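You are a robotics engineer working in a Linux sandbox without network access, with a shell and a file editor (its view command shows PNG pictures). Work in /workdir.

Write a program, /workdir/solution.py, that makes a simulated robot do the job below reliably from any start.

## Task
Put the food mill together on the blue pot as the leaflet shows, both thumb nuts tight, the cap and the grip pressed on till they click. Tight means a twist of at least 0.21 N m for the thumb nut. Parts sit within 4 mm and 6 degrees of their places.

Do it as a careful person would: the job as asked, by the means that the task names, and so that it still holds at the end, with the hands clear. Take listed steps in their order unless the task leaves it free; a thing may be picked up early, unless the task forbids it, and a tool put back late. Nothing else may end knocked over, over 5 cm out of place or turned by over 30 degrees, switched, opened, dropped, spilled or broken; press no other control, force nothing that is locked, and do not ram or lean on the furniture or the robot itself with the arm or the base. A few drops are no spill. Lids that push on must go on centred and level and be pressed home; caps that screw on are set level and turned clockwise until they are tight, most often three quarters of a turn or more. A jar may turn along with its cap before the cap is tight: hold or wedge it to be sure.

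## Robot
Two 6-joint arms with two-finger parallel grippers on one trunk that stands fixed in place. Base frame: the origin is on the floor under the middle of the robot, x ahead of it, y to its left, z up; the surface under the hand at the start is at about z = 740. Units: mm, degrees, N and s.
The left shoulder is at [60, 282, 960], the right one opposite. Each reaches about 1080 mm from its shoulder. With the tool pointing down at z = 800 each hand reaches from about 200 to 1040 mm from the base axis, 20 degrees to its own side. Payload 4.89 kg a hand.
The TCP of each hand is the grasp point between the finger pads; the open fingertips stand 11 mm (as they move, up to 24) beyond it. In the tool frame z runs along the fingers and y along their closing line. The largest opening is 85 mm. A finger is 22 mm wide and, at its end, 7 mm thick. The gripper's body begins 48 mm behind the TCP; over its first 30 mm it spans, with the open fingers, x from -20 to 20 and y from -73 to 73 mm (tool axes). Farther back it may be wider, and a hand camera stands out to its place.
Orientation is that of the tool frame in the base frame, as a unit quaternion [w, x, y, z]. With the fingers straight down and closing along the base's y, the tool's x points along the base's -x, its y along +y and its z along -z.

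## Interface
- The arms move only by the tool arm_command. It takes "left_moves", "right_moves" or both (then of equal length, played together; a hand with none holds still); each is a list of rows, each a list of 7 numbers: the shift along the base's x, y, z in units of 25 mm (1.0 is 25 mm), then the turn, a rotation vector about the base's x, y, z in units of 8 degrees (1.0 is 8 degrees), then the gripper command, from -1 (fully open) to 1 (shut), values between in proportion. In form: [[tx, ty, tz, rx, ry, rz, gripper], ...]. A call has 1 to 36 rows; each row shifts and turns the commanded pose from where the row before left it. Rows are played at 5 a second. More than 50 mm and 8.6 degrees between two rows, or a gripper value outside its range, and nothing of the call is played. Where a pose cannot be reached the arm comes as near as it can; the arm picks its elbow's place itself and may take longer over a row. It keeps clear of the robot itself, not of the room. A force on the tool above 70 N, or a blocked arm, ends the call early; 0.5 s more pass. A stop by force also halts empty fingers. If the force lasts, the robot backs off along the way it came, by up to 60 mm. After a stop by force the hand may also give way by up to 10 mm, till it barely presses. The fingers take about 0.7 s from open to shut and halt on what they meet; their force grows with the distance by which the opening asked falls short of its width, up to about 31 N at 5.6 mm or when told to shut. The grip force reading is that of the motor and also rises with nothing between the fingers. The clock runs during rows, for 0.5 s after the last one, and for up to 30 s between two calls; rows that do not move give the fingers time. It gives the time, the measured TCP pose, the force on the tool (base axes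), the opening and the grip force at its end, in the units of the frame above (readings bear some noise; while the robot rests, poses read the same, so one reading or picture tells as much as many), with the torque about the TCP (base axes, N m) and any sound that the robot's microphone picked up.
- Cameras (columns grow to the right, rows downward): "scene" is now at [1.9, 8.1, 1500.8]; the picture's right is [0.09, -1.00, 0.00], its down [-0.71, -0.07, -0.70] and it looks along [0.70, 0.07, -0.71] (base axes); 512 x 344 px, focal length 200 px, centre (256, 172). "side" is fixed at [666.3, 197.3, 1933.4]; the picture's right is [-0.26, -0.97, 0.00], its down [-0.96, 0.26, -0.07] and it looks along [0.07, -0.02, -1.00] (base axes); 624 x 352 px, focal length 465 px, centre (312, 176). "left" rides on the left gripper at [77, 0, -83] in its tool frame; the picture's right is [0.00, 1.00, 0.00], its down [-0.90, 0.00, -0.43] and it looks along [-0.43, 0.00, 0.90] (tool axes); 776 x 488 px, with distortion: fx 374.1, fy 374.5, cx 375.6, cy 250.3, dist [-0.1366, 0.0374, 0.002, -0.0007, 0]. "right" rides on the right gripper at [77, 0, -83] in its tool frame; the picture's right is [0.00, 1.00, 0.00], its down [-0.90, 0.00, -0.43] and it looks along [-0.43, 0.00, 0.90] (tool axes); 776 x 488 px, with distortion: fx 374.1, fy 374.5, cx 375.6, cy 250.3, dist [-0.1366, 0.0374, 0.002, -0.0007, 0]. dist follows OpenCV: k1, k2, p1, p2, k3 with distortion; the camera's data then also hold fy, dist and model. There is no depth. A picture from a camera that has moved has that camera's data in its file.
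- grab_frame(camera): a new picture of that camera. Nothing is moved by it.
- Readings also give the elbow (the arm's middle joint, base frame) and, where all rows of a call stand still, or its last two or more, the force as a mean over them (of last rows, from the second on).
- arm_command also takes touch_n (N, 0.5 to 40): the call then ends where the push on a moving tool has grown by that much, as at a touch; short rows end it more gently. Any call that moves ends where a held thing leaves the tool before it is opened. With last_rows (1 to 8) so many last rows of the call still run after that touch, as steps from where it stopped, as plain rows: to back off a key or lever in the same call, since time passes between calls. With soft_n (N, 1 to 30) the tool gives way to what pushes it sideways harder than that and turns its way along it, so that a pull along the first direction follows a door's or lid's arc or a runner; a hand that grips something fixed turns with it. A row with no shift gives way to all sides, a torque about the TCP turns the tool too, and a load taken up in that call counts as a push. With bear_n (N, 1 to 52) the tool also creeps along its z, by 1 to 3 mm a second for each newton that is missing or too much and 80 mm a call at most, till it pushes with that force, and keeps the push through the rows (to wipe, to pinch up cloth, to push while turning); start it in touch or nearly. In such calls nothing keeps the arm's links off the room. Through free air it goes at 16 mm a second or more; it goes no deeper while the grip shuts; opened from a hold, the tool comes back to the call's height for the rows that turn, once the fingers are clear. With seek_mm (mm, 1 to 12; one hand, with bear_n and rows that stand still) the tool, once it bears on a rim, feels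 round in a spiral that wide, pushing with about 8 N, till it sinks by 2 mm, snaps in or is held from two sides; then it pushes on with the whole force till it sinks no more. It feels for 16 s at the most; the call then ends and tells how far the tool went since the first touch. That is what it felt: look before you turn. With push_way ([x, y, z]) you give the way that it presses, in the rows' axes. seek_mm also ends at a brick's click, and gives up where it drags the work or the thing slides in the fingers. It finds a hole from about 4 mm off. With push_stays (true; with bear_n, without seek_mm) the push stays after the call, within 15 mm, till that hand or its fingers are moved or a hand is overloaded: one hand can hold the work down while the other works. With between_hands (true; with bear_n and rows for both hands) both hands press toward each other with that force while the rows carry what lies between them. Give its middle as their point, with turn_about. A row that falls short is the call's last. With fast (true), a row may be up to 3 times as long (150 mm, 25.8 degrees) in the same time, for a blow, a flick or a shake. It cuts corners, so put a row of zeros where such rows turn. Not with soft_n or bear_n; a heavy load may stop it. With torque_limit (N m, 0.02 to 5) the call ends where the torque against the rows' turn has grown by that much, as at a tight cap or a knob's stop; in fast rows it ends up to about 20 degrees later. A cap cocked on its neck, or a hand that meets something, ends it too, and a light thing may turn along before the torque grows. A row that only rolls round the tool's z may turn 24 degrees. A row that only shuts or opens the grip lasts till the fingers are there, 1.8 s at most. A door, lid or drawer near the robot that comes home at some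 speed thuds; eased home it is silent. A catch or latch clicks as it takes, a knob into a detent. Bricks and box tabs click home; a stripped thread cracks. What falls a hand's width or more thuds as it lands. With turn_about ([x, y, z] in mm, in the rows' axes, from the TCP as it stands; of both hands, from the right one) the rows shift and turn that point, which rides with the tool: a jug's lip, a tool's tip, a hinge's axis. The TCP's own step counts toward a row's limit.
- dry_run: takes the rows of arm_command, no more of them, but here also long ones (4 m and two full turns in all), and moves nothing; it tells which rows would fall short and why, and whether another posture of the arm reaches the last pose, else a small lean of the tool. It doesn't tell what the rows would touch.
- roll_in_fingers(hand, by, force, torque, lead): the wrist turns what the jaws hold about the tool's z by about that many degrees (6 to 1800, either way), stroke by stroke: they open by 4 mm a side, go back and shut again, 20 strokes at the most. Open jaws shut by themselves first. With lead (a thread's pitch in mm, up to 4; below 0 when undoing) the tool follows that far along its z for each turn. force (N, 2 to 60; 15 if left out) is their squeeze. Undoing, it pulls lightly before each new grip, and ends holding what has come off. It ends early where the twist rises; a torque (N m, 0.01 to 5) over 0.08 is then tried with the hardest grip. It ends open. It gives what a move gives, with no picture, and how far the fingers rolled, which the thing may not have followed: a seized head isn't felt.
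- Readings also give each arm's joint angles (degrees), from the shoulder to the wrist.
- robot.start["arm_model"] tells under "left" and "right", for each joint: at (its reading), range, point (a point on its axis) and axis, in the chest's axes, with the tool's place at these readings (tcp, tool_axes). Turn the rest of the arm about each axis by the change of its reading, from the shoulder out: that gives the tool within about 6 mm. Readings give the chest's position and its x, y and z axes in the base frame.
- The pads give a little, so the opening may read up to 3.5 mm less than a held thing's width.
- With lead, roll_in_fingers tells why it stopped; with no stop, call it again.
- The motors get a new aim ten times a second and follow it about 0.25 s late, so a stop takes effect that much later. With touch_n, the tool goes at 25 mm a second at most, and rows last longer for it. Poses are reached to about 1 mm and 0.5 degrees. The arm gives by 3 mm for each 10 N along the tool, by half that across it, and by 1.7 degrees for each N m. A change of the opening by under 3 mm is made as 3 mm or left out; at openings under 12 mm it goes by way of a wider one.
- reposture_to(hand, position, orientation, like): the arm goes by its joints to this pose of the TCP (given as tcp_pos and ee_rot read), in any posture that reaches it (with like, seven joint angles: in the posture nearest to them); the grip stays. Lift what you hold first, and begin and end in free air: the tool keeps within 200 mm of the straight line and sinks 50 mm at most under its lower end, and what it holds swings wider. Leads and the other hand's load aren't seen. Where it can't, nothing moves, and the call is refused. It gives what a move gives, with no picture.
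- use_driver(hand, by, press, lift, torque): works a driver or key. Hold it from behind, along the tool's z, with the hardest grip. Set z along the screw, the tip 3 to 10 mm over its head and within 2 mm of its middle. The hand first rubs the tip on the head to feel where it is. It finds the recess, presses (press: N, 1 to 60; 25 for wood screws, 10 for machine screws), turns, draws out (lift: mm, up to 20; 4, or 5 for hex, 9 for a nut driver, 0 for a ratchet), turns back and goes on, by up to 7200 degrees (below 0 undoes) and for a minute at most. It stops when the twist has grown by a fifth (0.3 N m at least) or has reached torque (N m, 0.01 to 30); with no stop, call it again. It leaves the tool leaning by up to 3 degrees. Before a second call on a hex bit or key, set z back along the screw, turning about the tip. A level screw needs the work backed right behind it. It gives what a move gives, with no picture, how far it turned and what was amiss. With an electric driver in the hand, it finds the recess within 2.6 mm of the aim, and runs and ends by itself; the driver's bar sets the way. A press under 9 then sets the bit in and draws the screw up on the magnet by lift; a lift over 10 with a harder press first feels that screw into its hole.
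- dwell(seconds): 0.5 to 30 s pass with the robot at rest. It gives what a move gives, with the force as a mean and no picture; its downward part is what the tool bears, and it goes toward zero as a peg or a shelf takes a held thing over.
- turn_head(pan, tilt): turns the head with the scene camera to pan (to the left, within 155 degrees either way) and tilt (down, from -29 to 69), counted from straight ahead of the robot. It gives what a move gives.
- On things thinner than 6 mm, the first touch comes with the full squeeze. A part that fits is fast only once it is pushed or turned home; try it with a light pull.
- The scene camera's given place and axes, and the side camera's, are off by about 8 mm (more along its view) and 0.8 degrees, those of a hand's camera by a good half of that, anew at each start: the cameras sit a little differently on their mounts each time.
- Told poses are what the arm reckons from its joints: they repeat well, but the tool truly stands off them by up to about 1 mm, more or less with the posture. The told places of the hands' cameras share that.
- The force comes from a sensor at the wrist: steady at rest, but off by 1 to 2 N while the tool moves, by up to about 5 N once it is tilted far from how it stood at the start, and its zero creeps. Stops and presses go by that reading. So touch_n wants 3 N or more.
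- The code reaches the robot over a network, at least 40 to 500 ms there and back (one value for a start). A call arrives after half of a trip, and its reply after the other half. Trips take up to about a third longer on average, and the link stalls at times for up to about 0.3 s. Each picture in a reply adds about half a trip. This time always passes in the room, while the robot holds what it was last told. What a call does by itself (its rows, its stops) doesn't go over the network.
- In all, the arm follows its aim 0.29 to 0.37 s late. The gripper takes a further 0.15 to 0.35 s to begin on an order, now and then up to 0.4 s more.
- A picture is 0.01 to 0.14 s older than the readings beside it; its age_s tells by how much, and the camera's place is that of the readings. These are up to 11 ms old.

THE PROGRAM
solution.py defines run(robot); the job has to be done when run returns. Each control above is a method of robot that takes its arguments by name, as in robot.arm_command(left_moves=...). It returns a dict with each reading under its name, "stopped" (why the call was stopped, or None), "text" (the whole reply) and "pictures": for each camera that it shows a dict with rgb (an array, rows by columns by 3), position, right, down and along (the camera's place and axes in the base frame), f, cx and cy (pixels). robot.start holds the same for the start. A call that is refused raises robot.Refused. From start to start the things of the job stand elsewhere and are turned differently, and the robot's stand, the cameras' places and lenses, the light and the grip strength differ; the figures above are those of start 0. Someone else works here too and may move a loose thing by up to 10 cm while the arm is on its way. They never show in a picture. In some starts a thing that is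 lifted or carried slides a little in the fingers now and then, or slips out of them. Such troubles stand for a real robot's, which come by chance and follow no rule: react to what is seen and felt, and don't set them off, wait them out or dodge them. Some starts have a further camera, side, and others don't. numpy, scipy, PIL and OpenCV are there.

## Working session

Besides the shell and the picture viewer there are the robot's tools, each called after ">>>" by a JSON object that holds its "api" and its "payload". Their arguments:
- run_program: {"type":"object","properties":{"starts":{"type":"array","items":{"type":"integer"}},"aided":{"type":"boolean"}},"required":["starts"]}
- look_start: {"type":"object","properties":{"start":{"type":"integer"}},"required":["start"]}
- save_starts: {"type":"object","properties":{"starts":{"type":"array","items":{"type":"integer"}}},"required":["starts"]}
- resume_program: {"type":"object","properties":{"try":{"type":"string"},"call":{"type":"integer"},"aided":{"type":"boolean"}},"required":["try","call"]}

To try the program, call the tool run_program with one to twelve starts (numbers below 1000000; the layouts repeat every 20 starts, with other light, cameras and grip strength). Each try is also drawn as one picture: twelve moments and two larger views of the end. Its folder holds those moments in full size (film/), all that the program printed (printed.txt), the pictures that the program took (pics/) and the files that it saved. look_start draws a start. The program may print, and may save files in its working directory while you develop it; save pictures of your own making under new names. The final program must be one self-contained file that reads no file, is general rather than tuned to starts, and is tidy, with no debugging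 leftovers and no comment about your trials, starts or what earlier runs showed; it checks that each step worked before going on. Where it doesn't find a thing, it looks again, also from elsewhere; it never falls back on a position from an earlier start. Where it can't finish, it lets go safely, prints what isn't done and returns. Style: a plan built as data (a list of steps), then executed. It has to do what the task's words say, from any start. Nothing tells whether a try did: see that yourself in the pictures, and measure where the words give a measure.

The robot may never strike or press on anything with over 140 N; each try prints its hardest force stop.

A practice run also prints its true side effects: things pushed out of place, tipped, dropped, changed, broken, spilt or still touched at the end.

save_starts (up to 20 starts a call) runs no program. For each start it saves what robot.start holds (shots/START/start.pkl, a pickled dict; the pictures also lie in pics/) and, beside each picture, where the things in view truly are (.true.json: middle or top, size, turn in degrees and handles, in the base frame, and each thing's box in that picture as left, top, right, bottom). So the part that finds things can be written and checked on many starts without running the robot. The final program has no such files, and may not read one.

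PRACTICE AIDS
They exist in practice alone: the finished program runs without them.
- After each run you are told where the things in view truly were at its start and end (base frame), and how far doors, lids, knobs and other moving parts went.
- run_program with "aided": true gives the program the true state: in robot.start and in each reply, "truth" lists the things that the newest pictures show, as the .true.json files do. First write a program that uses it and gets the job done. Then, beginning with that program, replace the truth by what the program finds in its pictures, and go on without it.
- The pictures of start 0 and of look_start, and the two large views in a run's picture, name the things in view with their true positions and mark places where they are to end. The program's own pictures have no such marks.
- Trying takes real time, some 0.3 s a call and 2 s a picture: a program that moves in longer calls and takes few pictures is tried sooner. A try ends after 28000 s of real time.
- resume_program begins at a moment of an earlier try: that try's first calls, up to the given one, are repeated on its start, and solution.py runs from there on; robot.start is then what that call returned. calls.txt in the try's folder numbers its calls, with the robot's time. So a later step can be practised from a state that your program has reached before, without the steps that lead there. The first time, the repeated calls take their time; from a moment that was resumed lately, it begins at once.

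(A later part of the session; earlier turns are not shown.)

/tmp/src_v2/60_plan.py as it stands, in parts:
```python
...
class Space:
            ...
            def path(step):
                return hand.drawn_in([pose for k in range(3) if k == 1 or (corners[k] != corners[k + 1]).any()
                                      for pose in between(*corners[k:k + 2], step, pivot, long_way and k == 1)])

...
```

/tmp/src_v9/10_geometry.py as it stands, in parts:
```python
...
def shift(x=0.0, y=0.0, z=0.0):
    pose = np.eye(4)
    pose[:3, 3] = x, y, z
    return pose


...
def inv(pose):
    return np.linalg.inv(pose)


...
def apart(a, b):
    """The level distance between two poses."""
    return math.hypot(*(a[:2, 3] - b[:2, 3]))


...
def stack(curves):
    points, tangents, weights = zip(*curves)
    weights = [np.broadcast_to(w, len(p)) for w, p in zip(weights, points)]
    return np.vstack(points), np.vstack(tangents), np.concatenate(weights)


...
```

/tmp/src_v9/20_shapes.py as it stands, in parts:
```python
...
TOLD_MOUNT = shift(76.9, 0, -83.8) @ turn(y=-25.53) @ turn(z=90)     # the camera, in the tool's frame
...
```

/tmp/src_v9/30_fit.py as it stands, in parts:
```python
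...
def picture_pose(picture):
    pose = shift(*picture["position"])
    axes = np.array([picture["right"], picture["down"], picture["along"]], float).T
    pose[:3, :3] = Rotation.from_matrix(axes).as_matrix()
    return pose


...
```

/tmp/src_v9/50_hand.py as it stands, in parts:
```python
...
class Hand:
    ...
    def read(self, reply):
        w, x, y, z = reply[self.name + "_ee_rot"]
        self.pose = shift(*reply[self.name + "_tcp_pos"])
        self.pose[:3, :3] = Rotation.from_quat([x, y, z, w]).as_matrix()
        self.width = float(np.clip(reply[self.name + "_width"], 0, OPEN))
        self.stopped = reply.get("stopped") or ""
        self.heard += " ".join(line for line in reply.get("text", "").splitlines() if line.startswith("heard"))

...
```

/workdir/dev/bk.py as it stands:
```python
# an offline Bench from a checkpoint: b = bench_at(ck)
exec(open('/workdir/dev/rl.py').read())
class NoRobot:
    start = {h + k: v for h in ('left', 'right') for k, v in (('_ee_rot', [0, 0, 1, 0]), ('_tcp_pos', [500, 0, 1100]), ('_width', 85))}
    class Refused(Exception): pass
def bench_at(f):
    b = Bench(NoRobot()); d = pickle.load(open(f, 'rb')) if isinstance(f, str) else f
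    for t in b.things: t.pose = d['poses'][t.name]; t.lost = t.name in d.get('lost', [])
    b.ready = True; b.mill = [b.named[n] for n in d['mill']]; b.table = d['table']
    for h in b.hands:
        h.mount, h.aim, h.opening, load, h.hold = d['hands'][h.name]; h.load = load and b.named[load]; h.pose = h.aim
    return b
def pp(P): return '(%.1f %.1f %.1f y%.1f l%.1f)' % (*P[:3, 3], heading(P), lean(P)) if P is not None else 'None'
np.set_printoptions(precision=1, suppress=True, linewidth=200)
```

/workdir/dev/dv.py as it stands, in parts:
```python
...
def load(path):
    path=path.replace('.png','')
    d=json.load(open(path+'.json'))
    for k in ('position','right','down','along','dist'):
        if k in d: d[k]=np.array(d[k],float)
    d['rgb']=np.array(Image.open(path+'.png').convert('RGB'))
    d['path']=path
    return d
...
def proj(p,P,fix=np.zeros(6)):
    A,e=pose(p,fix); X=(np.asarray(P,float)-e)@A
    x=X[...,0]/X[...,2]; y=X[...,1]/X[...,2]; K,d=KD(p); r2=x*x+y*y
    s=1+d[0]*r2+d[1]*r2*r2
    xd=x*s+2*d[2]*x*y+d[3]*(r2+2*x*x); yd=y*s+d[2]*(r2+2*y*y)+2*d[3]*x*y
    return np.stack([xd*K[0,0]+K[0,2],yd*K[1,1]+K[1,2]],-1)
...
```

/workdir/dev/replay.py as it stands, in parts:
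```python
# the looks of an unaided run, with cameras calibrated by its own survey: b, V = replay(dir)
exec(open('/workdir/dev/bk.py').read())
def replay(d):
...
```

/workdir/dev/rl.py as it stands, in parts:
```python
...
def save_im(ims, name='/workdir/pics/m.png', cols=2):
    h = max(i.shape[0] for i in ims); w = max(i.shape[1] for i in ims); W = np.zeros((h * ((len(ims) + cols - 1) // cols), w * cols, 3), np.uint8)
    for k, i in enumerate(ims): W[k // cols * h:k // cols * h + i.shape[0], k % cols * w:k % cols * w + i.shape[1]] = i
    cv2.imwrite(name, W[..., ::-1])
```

View /workdir/pics/m.png

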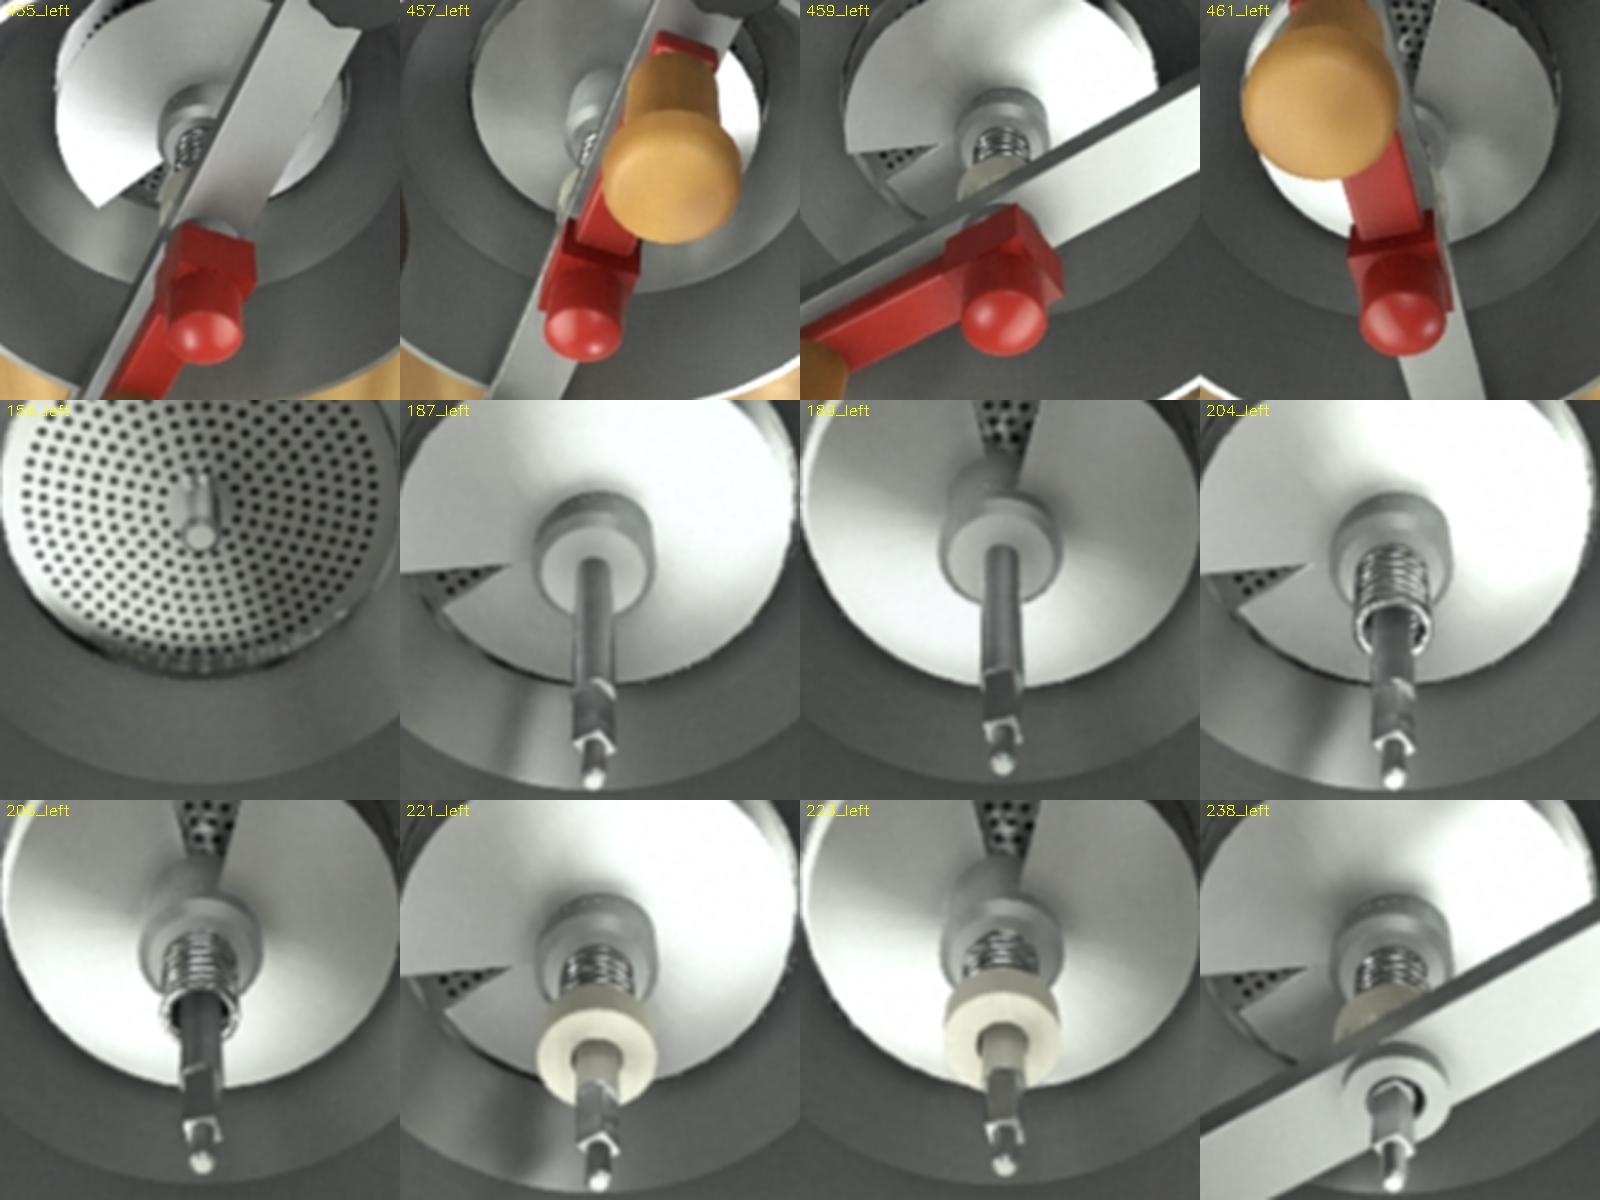

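```bash
cd /workdir; export OMP_NUM_THREADS=1 OPENBLAS_NUM_THREADS=1; cat > /tmp/t10.py <<'E'
exec(open('/workdir/dev/bk.py').read())
def top(f,c):
    p=dv.load(f); xs=np.arange(130,-130,-1.); P=np.stack([c[0]+xs[:,None]+0*xs,c[1]+xs[None,:]+0*xs[:,None],np.full((260,260),748.)],-1)
    uv=dv.proj(p,P).astype(np.float32); im=cv2.remap(p['rgb'],uv,None,cv2.INTER_LINEAR); im=cv2.resize(im,(300,300))
    cv2.drawMarker(im,(150,150),(0,255,0),0,12); cv2.putText(im,f.split('start')[1][:5]+' '+f.split('/')[-1][:3],(5,15),0,.5,(255,255,0)); return im
A,B=[],[]
for k in (11001,11002,11004,11007,11008,11016):
    F=[f for f in sorted(glob.glob(f'/workdir/runs/027_start{k}/pics/*.png')) if not os.path.basename(f).startswith('000')]
    T=[picture_pose(json.load(open(f[:-4]+'.json')))@inv(TOLD_MOUNT) for f in F]
    for i in range(8,len(F)-4):
        c=(T[i]@shift(z=70))[:2,3]
        if T[i][2,3]<900 and all(abs(T[i+j][2,3]-1000)<8 and apart(T[i+j],shift(*c))<110 for j in(1,2,3)) and apart(T[i+1],T[i+3])<40:
            print(k,F[i][-12:],c.round()); A.append(top(F[i],c)); B.append(top(F[i+2],c))
save_im(A+B,cols=len(A))
E
python3 /tmp/t10.py
```

```text
11001 263_left.png [621.  44.]
11002 142_left.png [625. 162.]
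11004 25_right.png [908. -54.]
11004 088_left.png [829. 251.]
11007 073_left.png [806.  40.]
11007 145_left.png [689. 416.]
11008 104_left.png [846. 205.]
11008 394_left.png [783. -97.]
11016 179_left.png [618. 285.]
```

View /workdir/pics/m.png

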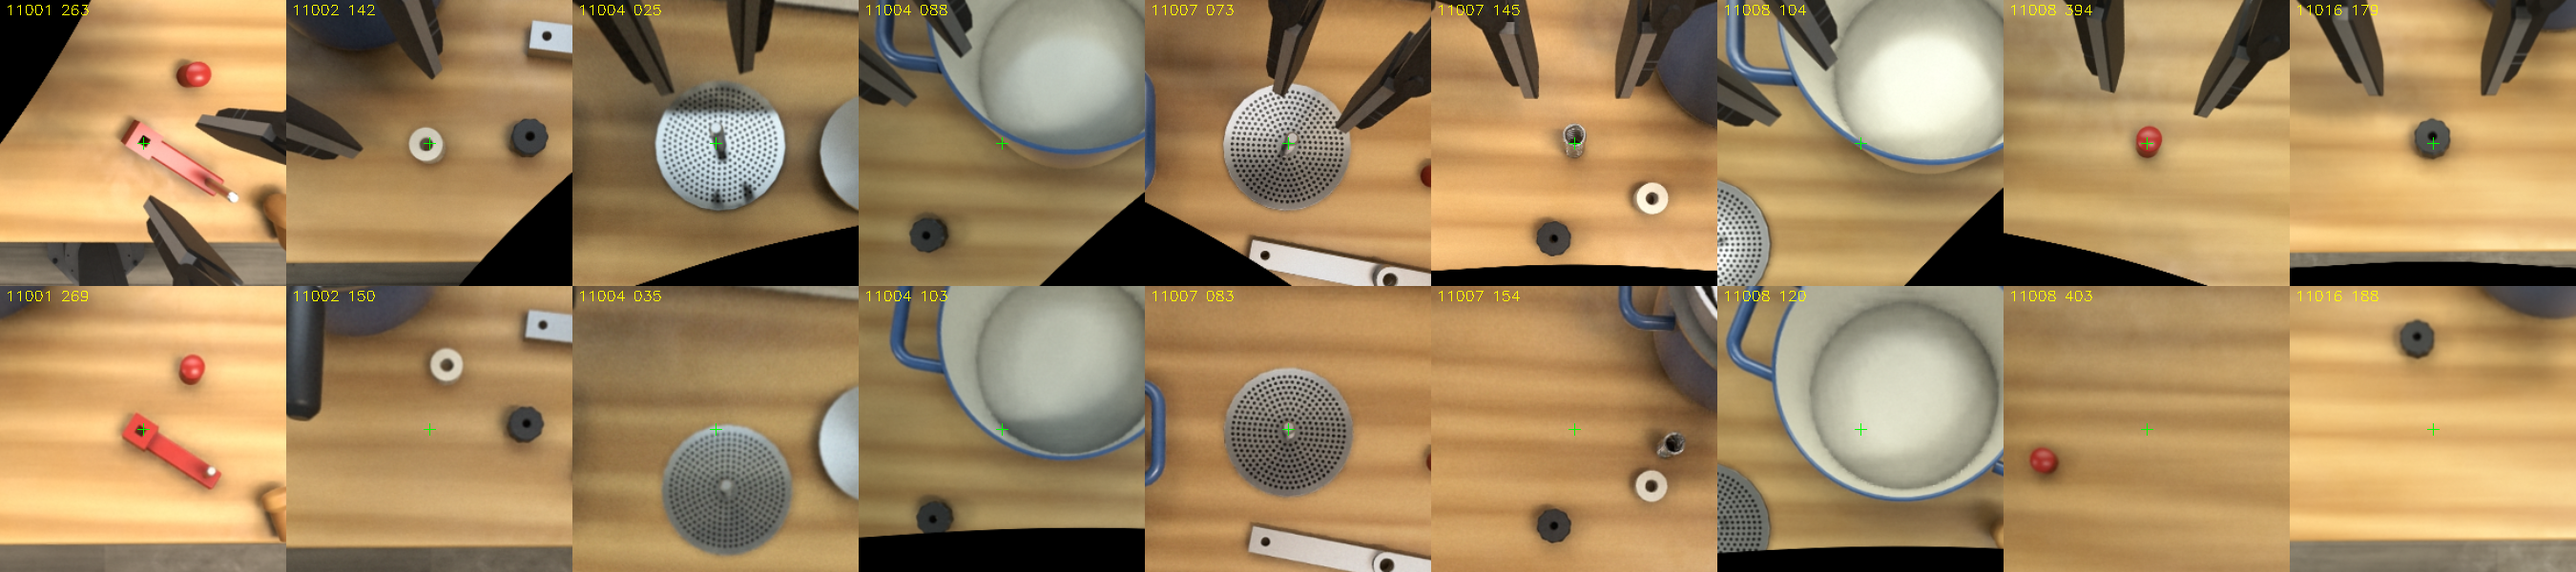

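```bash
cd /workdir; grep -h -i "twist" runs/026_*/log.txt runs/023_*/log.txt | sed 's/.*w [0-9.]* //' | cut -c1-230 | sort | uniq -c | sort -rn | head; grep -h -i "twist" runs/026_start10003/log.txt | cut -c1-400; grep -h -c "snap" runs/026_*/log.txt; grep -h -i "crack\|pop" runs/02[346]_*/log.txt | head -3; cmp solution.py runs/027_start11001/solution.py && echo same; grep -n "#" solution.py | grep -v "^[0-9]*:# ---" | cut -c1-150; tail -62 solution.py
```

```text
      4 fingers rolled: 203.0|strokes: 4|stopped: the twist at the wrist rose to the torque asked for
      4 fingers rolled: 200.0|strokes: 4|stopped: the twist at the wrist rose to the torque asked for
      3 fingers rolled: 240.0|strokes: 4|stopped: the twist at the wrist rose to the torque asked for
      3 fingers rolled: 231.0|strokes: 4|stopped: the twist at the wrist rose to the torque asked for
      2 fingers rolled: 247.0|strokes: 4|stopped: the twist at the wrist rose to the torque asked for
      2 fingers rolled: 243.0|strokes: 4|stopped: the twist at the wrist rose to the torque asked for
      2 fingers rolled: 242.0|strokes: 4|stopped: the twist at the wrist rose to the torque asked for
      2 fingers rolled: 241.0|strokes: 4|stopped: the twist at the wrist rose to the torque asked for
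      2 fingers rolled: 202.0|strokes: 4|stopped: the twist at the wrist rose to the torque asked for
      1 fingers rolled: 259.0|strokes: 4|stopped: the twist at the wrist rose to the torque asked for
203 t704 roll_in_fingers l 1 [0 0 0] by=1800 torque=0.32 lead=1.0 -> [828.2 320.4 907.9] F [ 0.  -0.6  0.1] T 0.07 0.03 -0.01 w 42.1 fingers rolled: 242.0|strokes: 4|stopped: the twist at the wrist rose to the torque asked for
230 t920 roll_in_fingers l 1 [0 0 0] by=1800 torque=0.32 lead=1.0 -> [810.  102.1 903.1] F [ 0.2 -1.1 -0.2] T 0.16 0.03 0.00 w 41.6 fingers rolled: 234.0|strokes: 4|stopped: the twist at the wrist rose to the torque asked for
2
2
2
2
2
2
same
24:# Poses: 4 x 4 matrices, in mm; angles are in degrees
93:# Solids. Each tells its edges as seen from an eye and which rays it blocks, and gives points
94:# spread over its surface.
97:CREASE, OUTLINE = 0.4, 1.0      # how much an edge inside a silhouette counts, and one on it
98:SKIN = 0.4                      # a ray is not blocked by the surface that it starts from
293:# The shapes of the hand and of the things. A part's origin is under its axis, at its foot.
299:TOLD_MOUNT = shift(76.9, 0, -83.8) @ turn(y=-25.53) @ turn(z=90)     # the camera, in the tool's frame
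392:# Fitting shapes to the edges in pictures
424:        self.fresh = np.ones_like(self.open)        # 0 on the edges that known things account for
666:# Finding things on the table
669:RESTS = {       # how a thing can lie, the likeliest way first: how far it leans, and to which of its sides
677:TINTS = {       # against the table's wood: the logarithms of red / green, blue / green and green
681:ON_TABLE = (6, 6, 0, 0, 0, 6)       # the slack of a thing that is known to rest on the table
682:SURE = 0.3                          # the merit from which a thing counts as found
683:UNMOVED = {"bar": 0.62, "crank": 0.55}      # long parts still match in part when moved along themselves
699:        self.berth = None       # where it was last taken from the table
700:        self.searches = 0       # how often it has been lost
701:        self.false_alarms = 0   # how often it seemed gone, and was found in the same place
905:# The arms
911:STRETCH = 806.0         # how far a wrist is taken from its shoulder at the most
963:        self.load, self.hold = None, np.eye(4)      # the thing held, and its pose in the tool's frame
965:        self.snags = []     # poses at which a grasp came to nothing
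1064:# Planning grasps, ways through the air and stops on the table
1072:    round: bool = True      # if not, the fingers have to close along that frame's y
1073:    floor: float = -1e3     # the height in that frame that the fingers have to stay above
1088:MAKESHIFTS = {      # further pinches, for a part that has fallen awkwardly
1093:BUILT_IN = {        # pinches in the mill: on the sweeper's square, and on the bar across from the crank
1096:RIMS = {        # a wall's radius and height where it is held, its slope, and the bearings clear of handles
1101:MARGIN = 4.0            # the least gap between a hand or its load and anything else
1102:CLEARANCE = 22.0        # the gap that they keep on their way, where there is room for it
1103:HOVER = shift(z=-70)    # where the tool looks from, and comes from, when it takes or leaves a thing
1107:    tool: np.ndarray    # in the thing's frame
1109:    strain: float       # how awkward it is, counted in degrees of tilt
1110:    play: float = 20.0  # by how much wider the fingers are opened for it
1408:# The work at the table
1414:    place: np.ndarray   # in the frame of the part that it goes onto
1415:    rest: float         # where its weight alone leaves it
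1416:    entry: float        # where it first meets the mill
1417:    clear: float        # from where the camera sees past it
1418:    droop: float = 0.0  # by how many degrees its far end hangs until the cap holds it
1434:SURVEY = (      # x, y, z and yaw of the left hand; the right hand takes the mirror image
1438:TWIST, PITCH = 0.32, 1.0    # to what torque the nuts are tightened, in N m, and their thread
1439:PUSHES = (8, 15, 22, 30, 38, 45, 52)    # the forces with which a click is tried for, in N
1451:        self.mill = [self.pot]      # what has been put together so far
1452:        self.ready = False          # whether it stands within reach, with room around it
1453:        self.table = None           # the sides of an area that is surely on the table
1491:    # Looking
1666:    # Moving
1793:    # Getting ready
1865:            if self.base is self.pot and self.pot.pose[0, 1] < 0:       # its y points away from the robot
1882:    # Putting together
1896:                same = inv(seat) @ self.seat(part)      # a turn that leaves the part as it is
2025:# The plan
2045:    ("press", "grip"),      # before the cap, which this push would lever off again
                raise Setback(f"the {part.name} does not sit right")

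    def stand_clear(self):
        for hand in self.hands:
            self.go(hand, hand.home)


# ----------------------------------------------------------------------------------------------
# The plan
# ----------------------------------------------------------------------------------------------

PLAN = [
    ("survey",),
    ("make_room",),
    ("place", "bowl"),
    ("place", "disc"),
    ("place", "sweeper"),
    ("place", "spring"),
    ("place", "collar"),
    ("place", "bar"),
    ("place", "first nut"),
    ("tighten", "first nut"),
    ("place", "second nut"),
    ("tighten", "second nut"),
    ("true_up",),
    ("turn_straight", "sweeper"),
    ("place", "crank"),
    ("place", "grip"),
    ("press", "grip"),      # before the cap, which this push would lever off again
    ("turn_straight", "crank"),
    ("place", "cap"),
    ("press", "cap"),
    ("true_up",),
    ("look_over",),
    ("stand_clear",),
]
TRIES = 10


def carry_out(bench, action, *parts):
    """Tries a step until it works. Returns None, or what went wrong the last time."""
    trouble = None
    for _ in range(TRIES):
        try:
            if trouble:
                bench.recover()
            return getattr(bench, action)(*parts)
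        except (Setback, bench.robot.Refused) as setback:
            trouble = str(setback)
            print(f"At {' '.join([action, *parts])}: {trouble}.")
    return trouble


def run(robot):
    bench = Bench(robot)
    for number, step in enumerate(PLAN):
        if trouble := carry_out(bench, *step):
            carry_out(bench, "recover")
            carry_out(bench, "stand_clear")
            print(f"Stopped, as {trouble}. Not done:", "; ".join(map(" ".join, PLAN[number:-1])))
            return
    print("The food mill is put together.")
```

```bash
cd /workdir && ls -d runs/027_* && cmp solution.py runs/027_*/solution.py && echo "identical to tested version" && python3 -c "import ast;ast.parse(open('solution.py').read());print('parses')" && wc -l solution.py && (grep -nE "open\(|pickle|truth|imwrite|\.save\(|np\.load" solution.py || echo "no file reads, saves or truth use"); ls runs | tail -5
```

```text
runs/027_start11001
runs/027_start11002
runs/027_start11003
runs/027_start11004
runs/027_start11005
runs/027_start11006
runs/027_start11007
runs/027_start11008
runs/027_start11010
runs/027_start11011
runs/027_start11016
runs/027_start11018
027_start11008
027_start11010
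027_start11011
027_start11016
027_start11018cmp: invalid --ignore-initial value ‘runs/027_start11002/solution.py’
cmp: Try 'cmp --help' for more information.
```

```bash
cd /workdir && for d in runs/027_*; do cmp -s solution.py $d/solution.py && echo "same $d" || echo "DIFFERENT $d"; done; python3 -c "import ast;ast.parse(open('solution.py').read());print('parses')"; wc -l solution.py; grep -nE "\bopen\(|pickle|truth|imwrite|\.save\(|np\.load" solution.py || echo "no file reads, saves or truth use"
```

```text
same runs/027_start11001
same runs/027_start11002
same runs/027_start11003
same runs/027_start11004
same runs/027_start11005
same runs/027_start11006
same runs/027_start11007
same runs/027_start11008
same runs/027_start11010
same runs/027_start11011
same runs/027_start11016
same runs/027_start11018
parses
2078 solution.py
no file reads, saves or truth use
```

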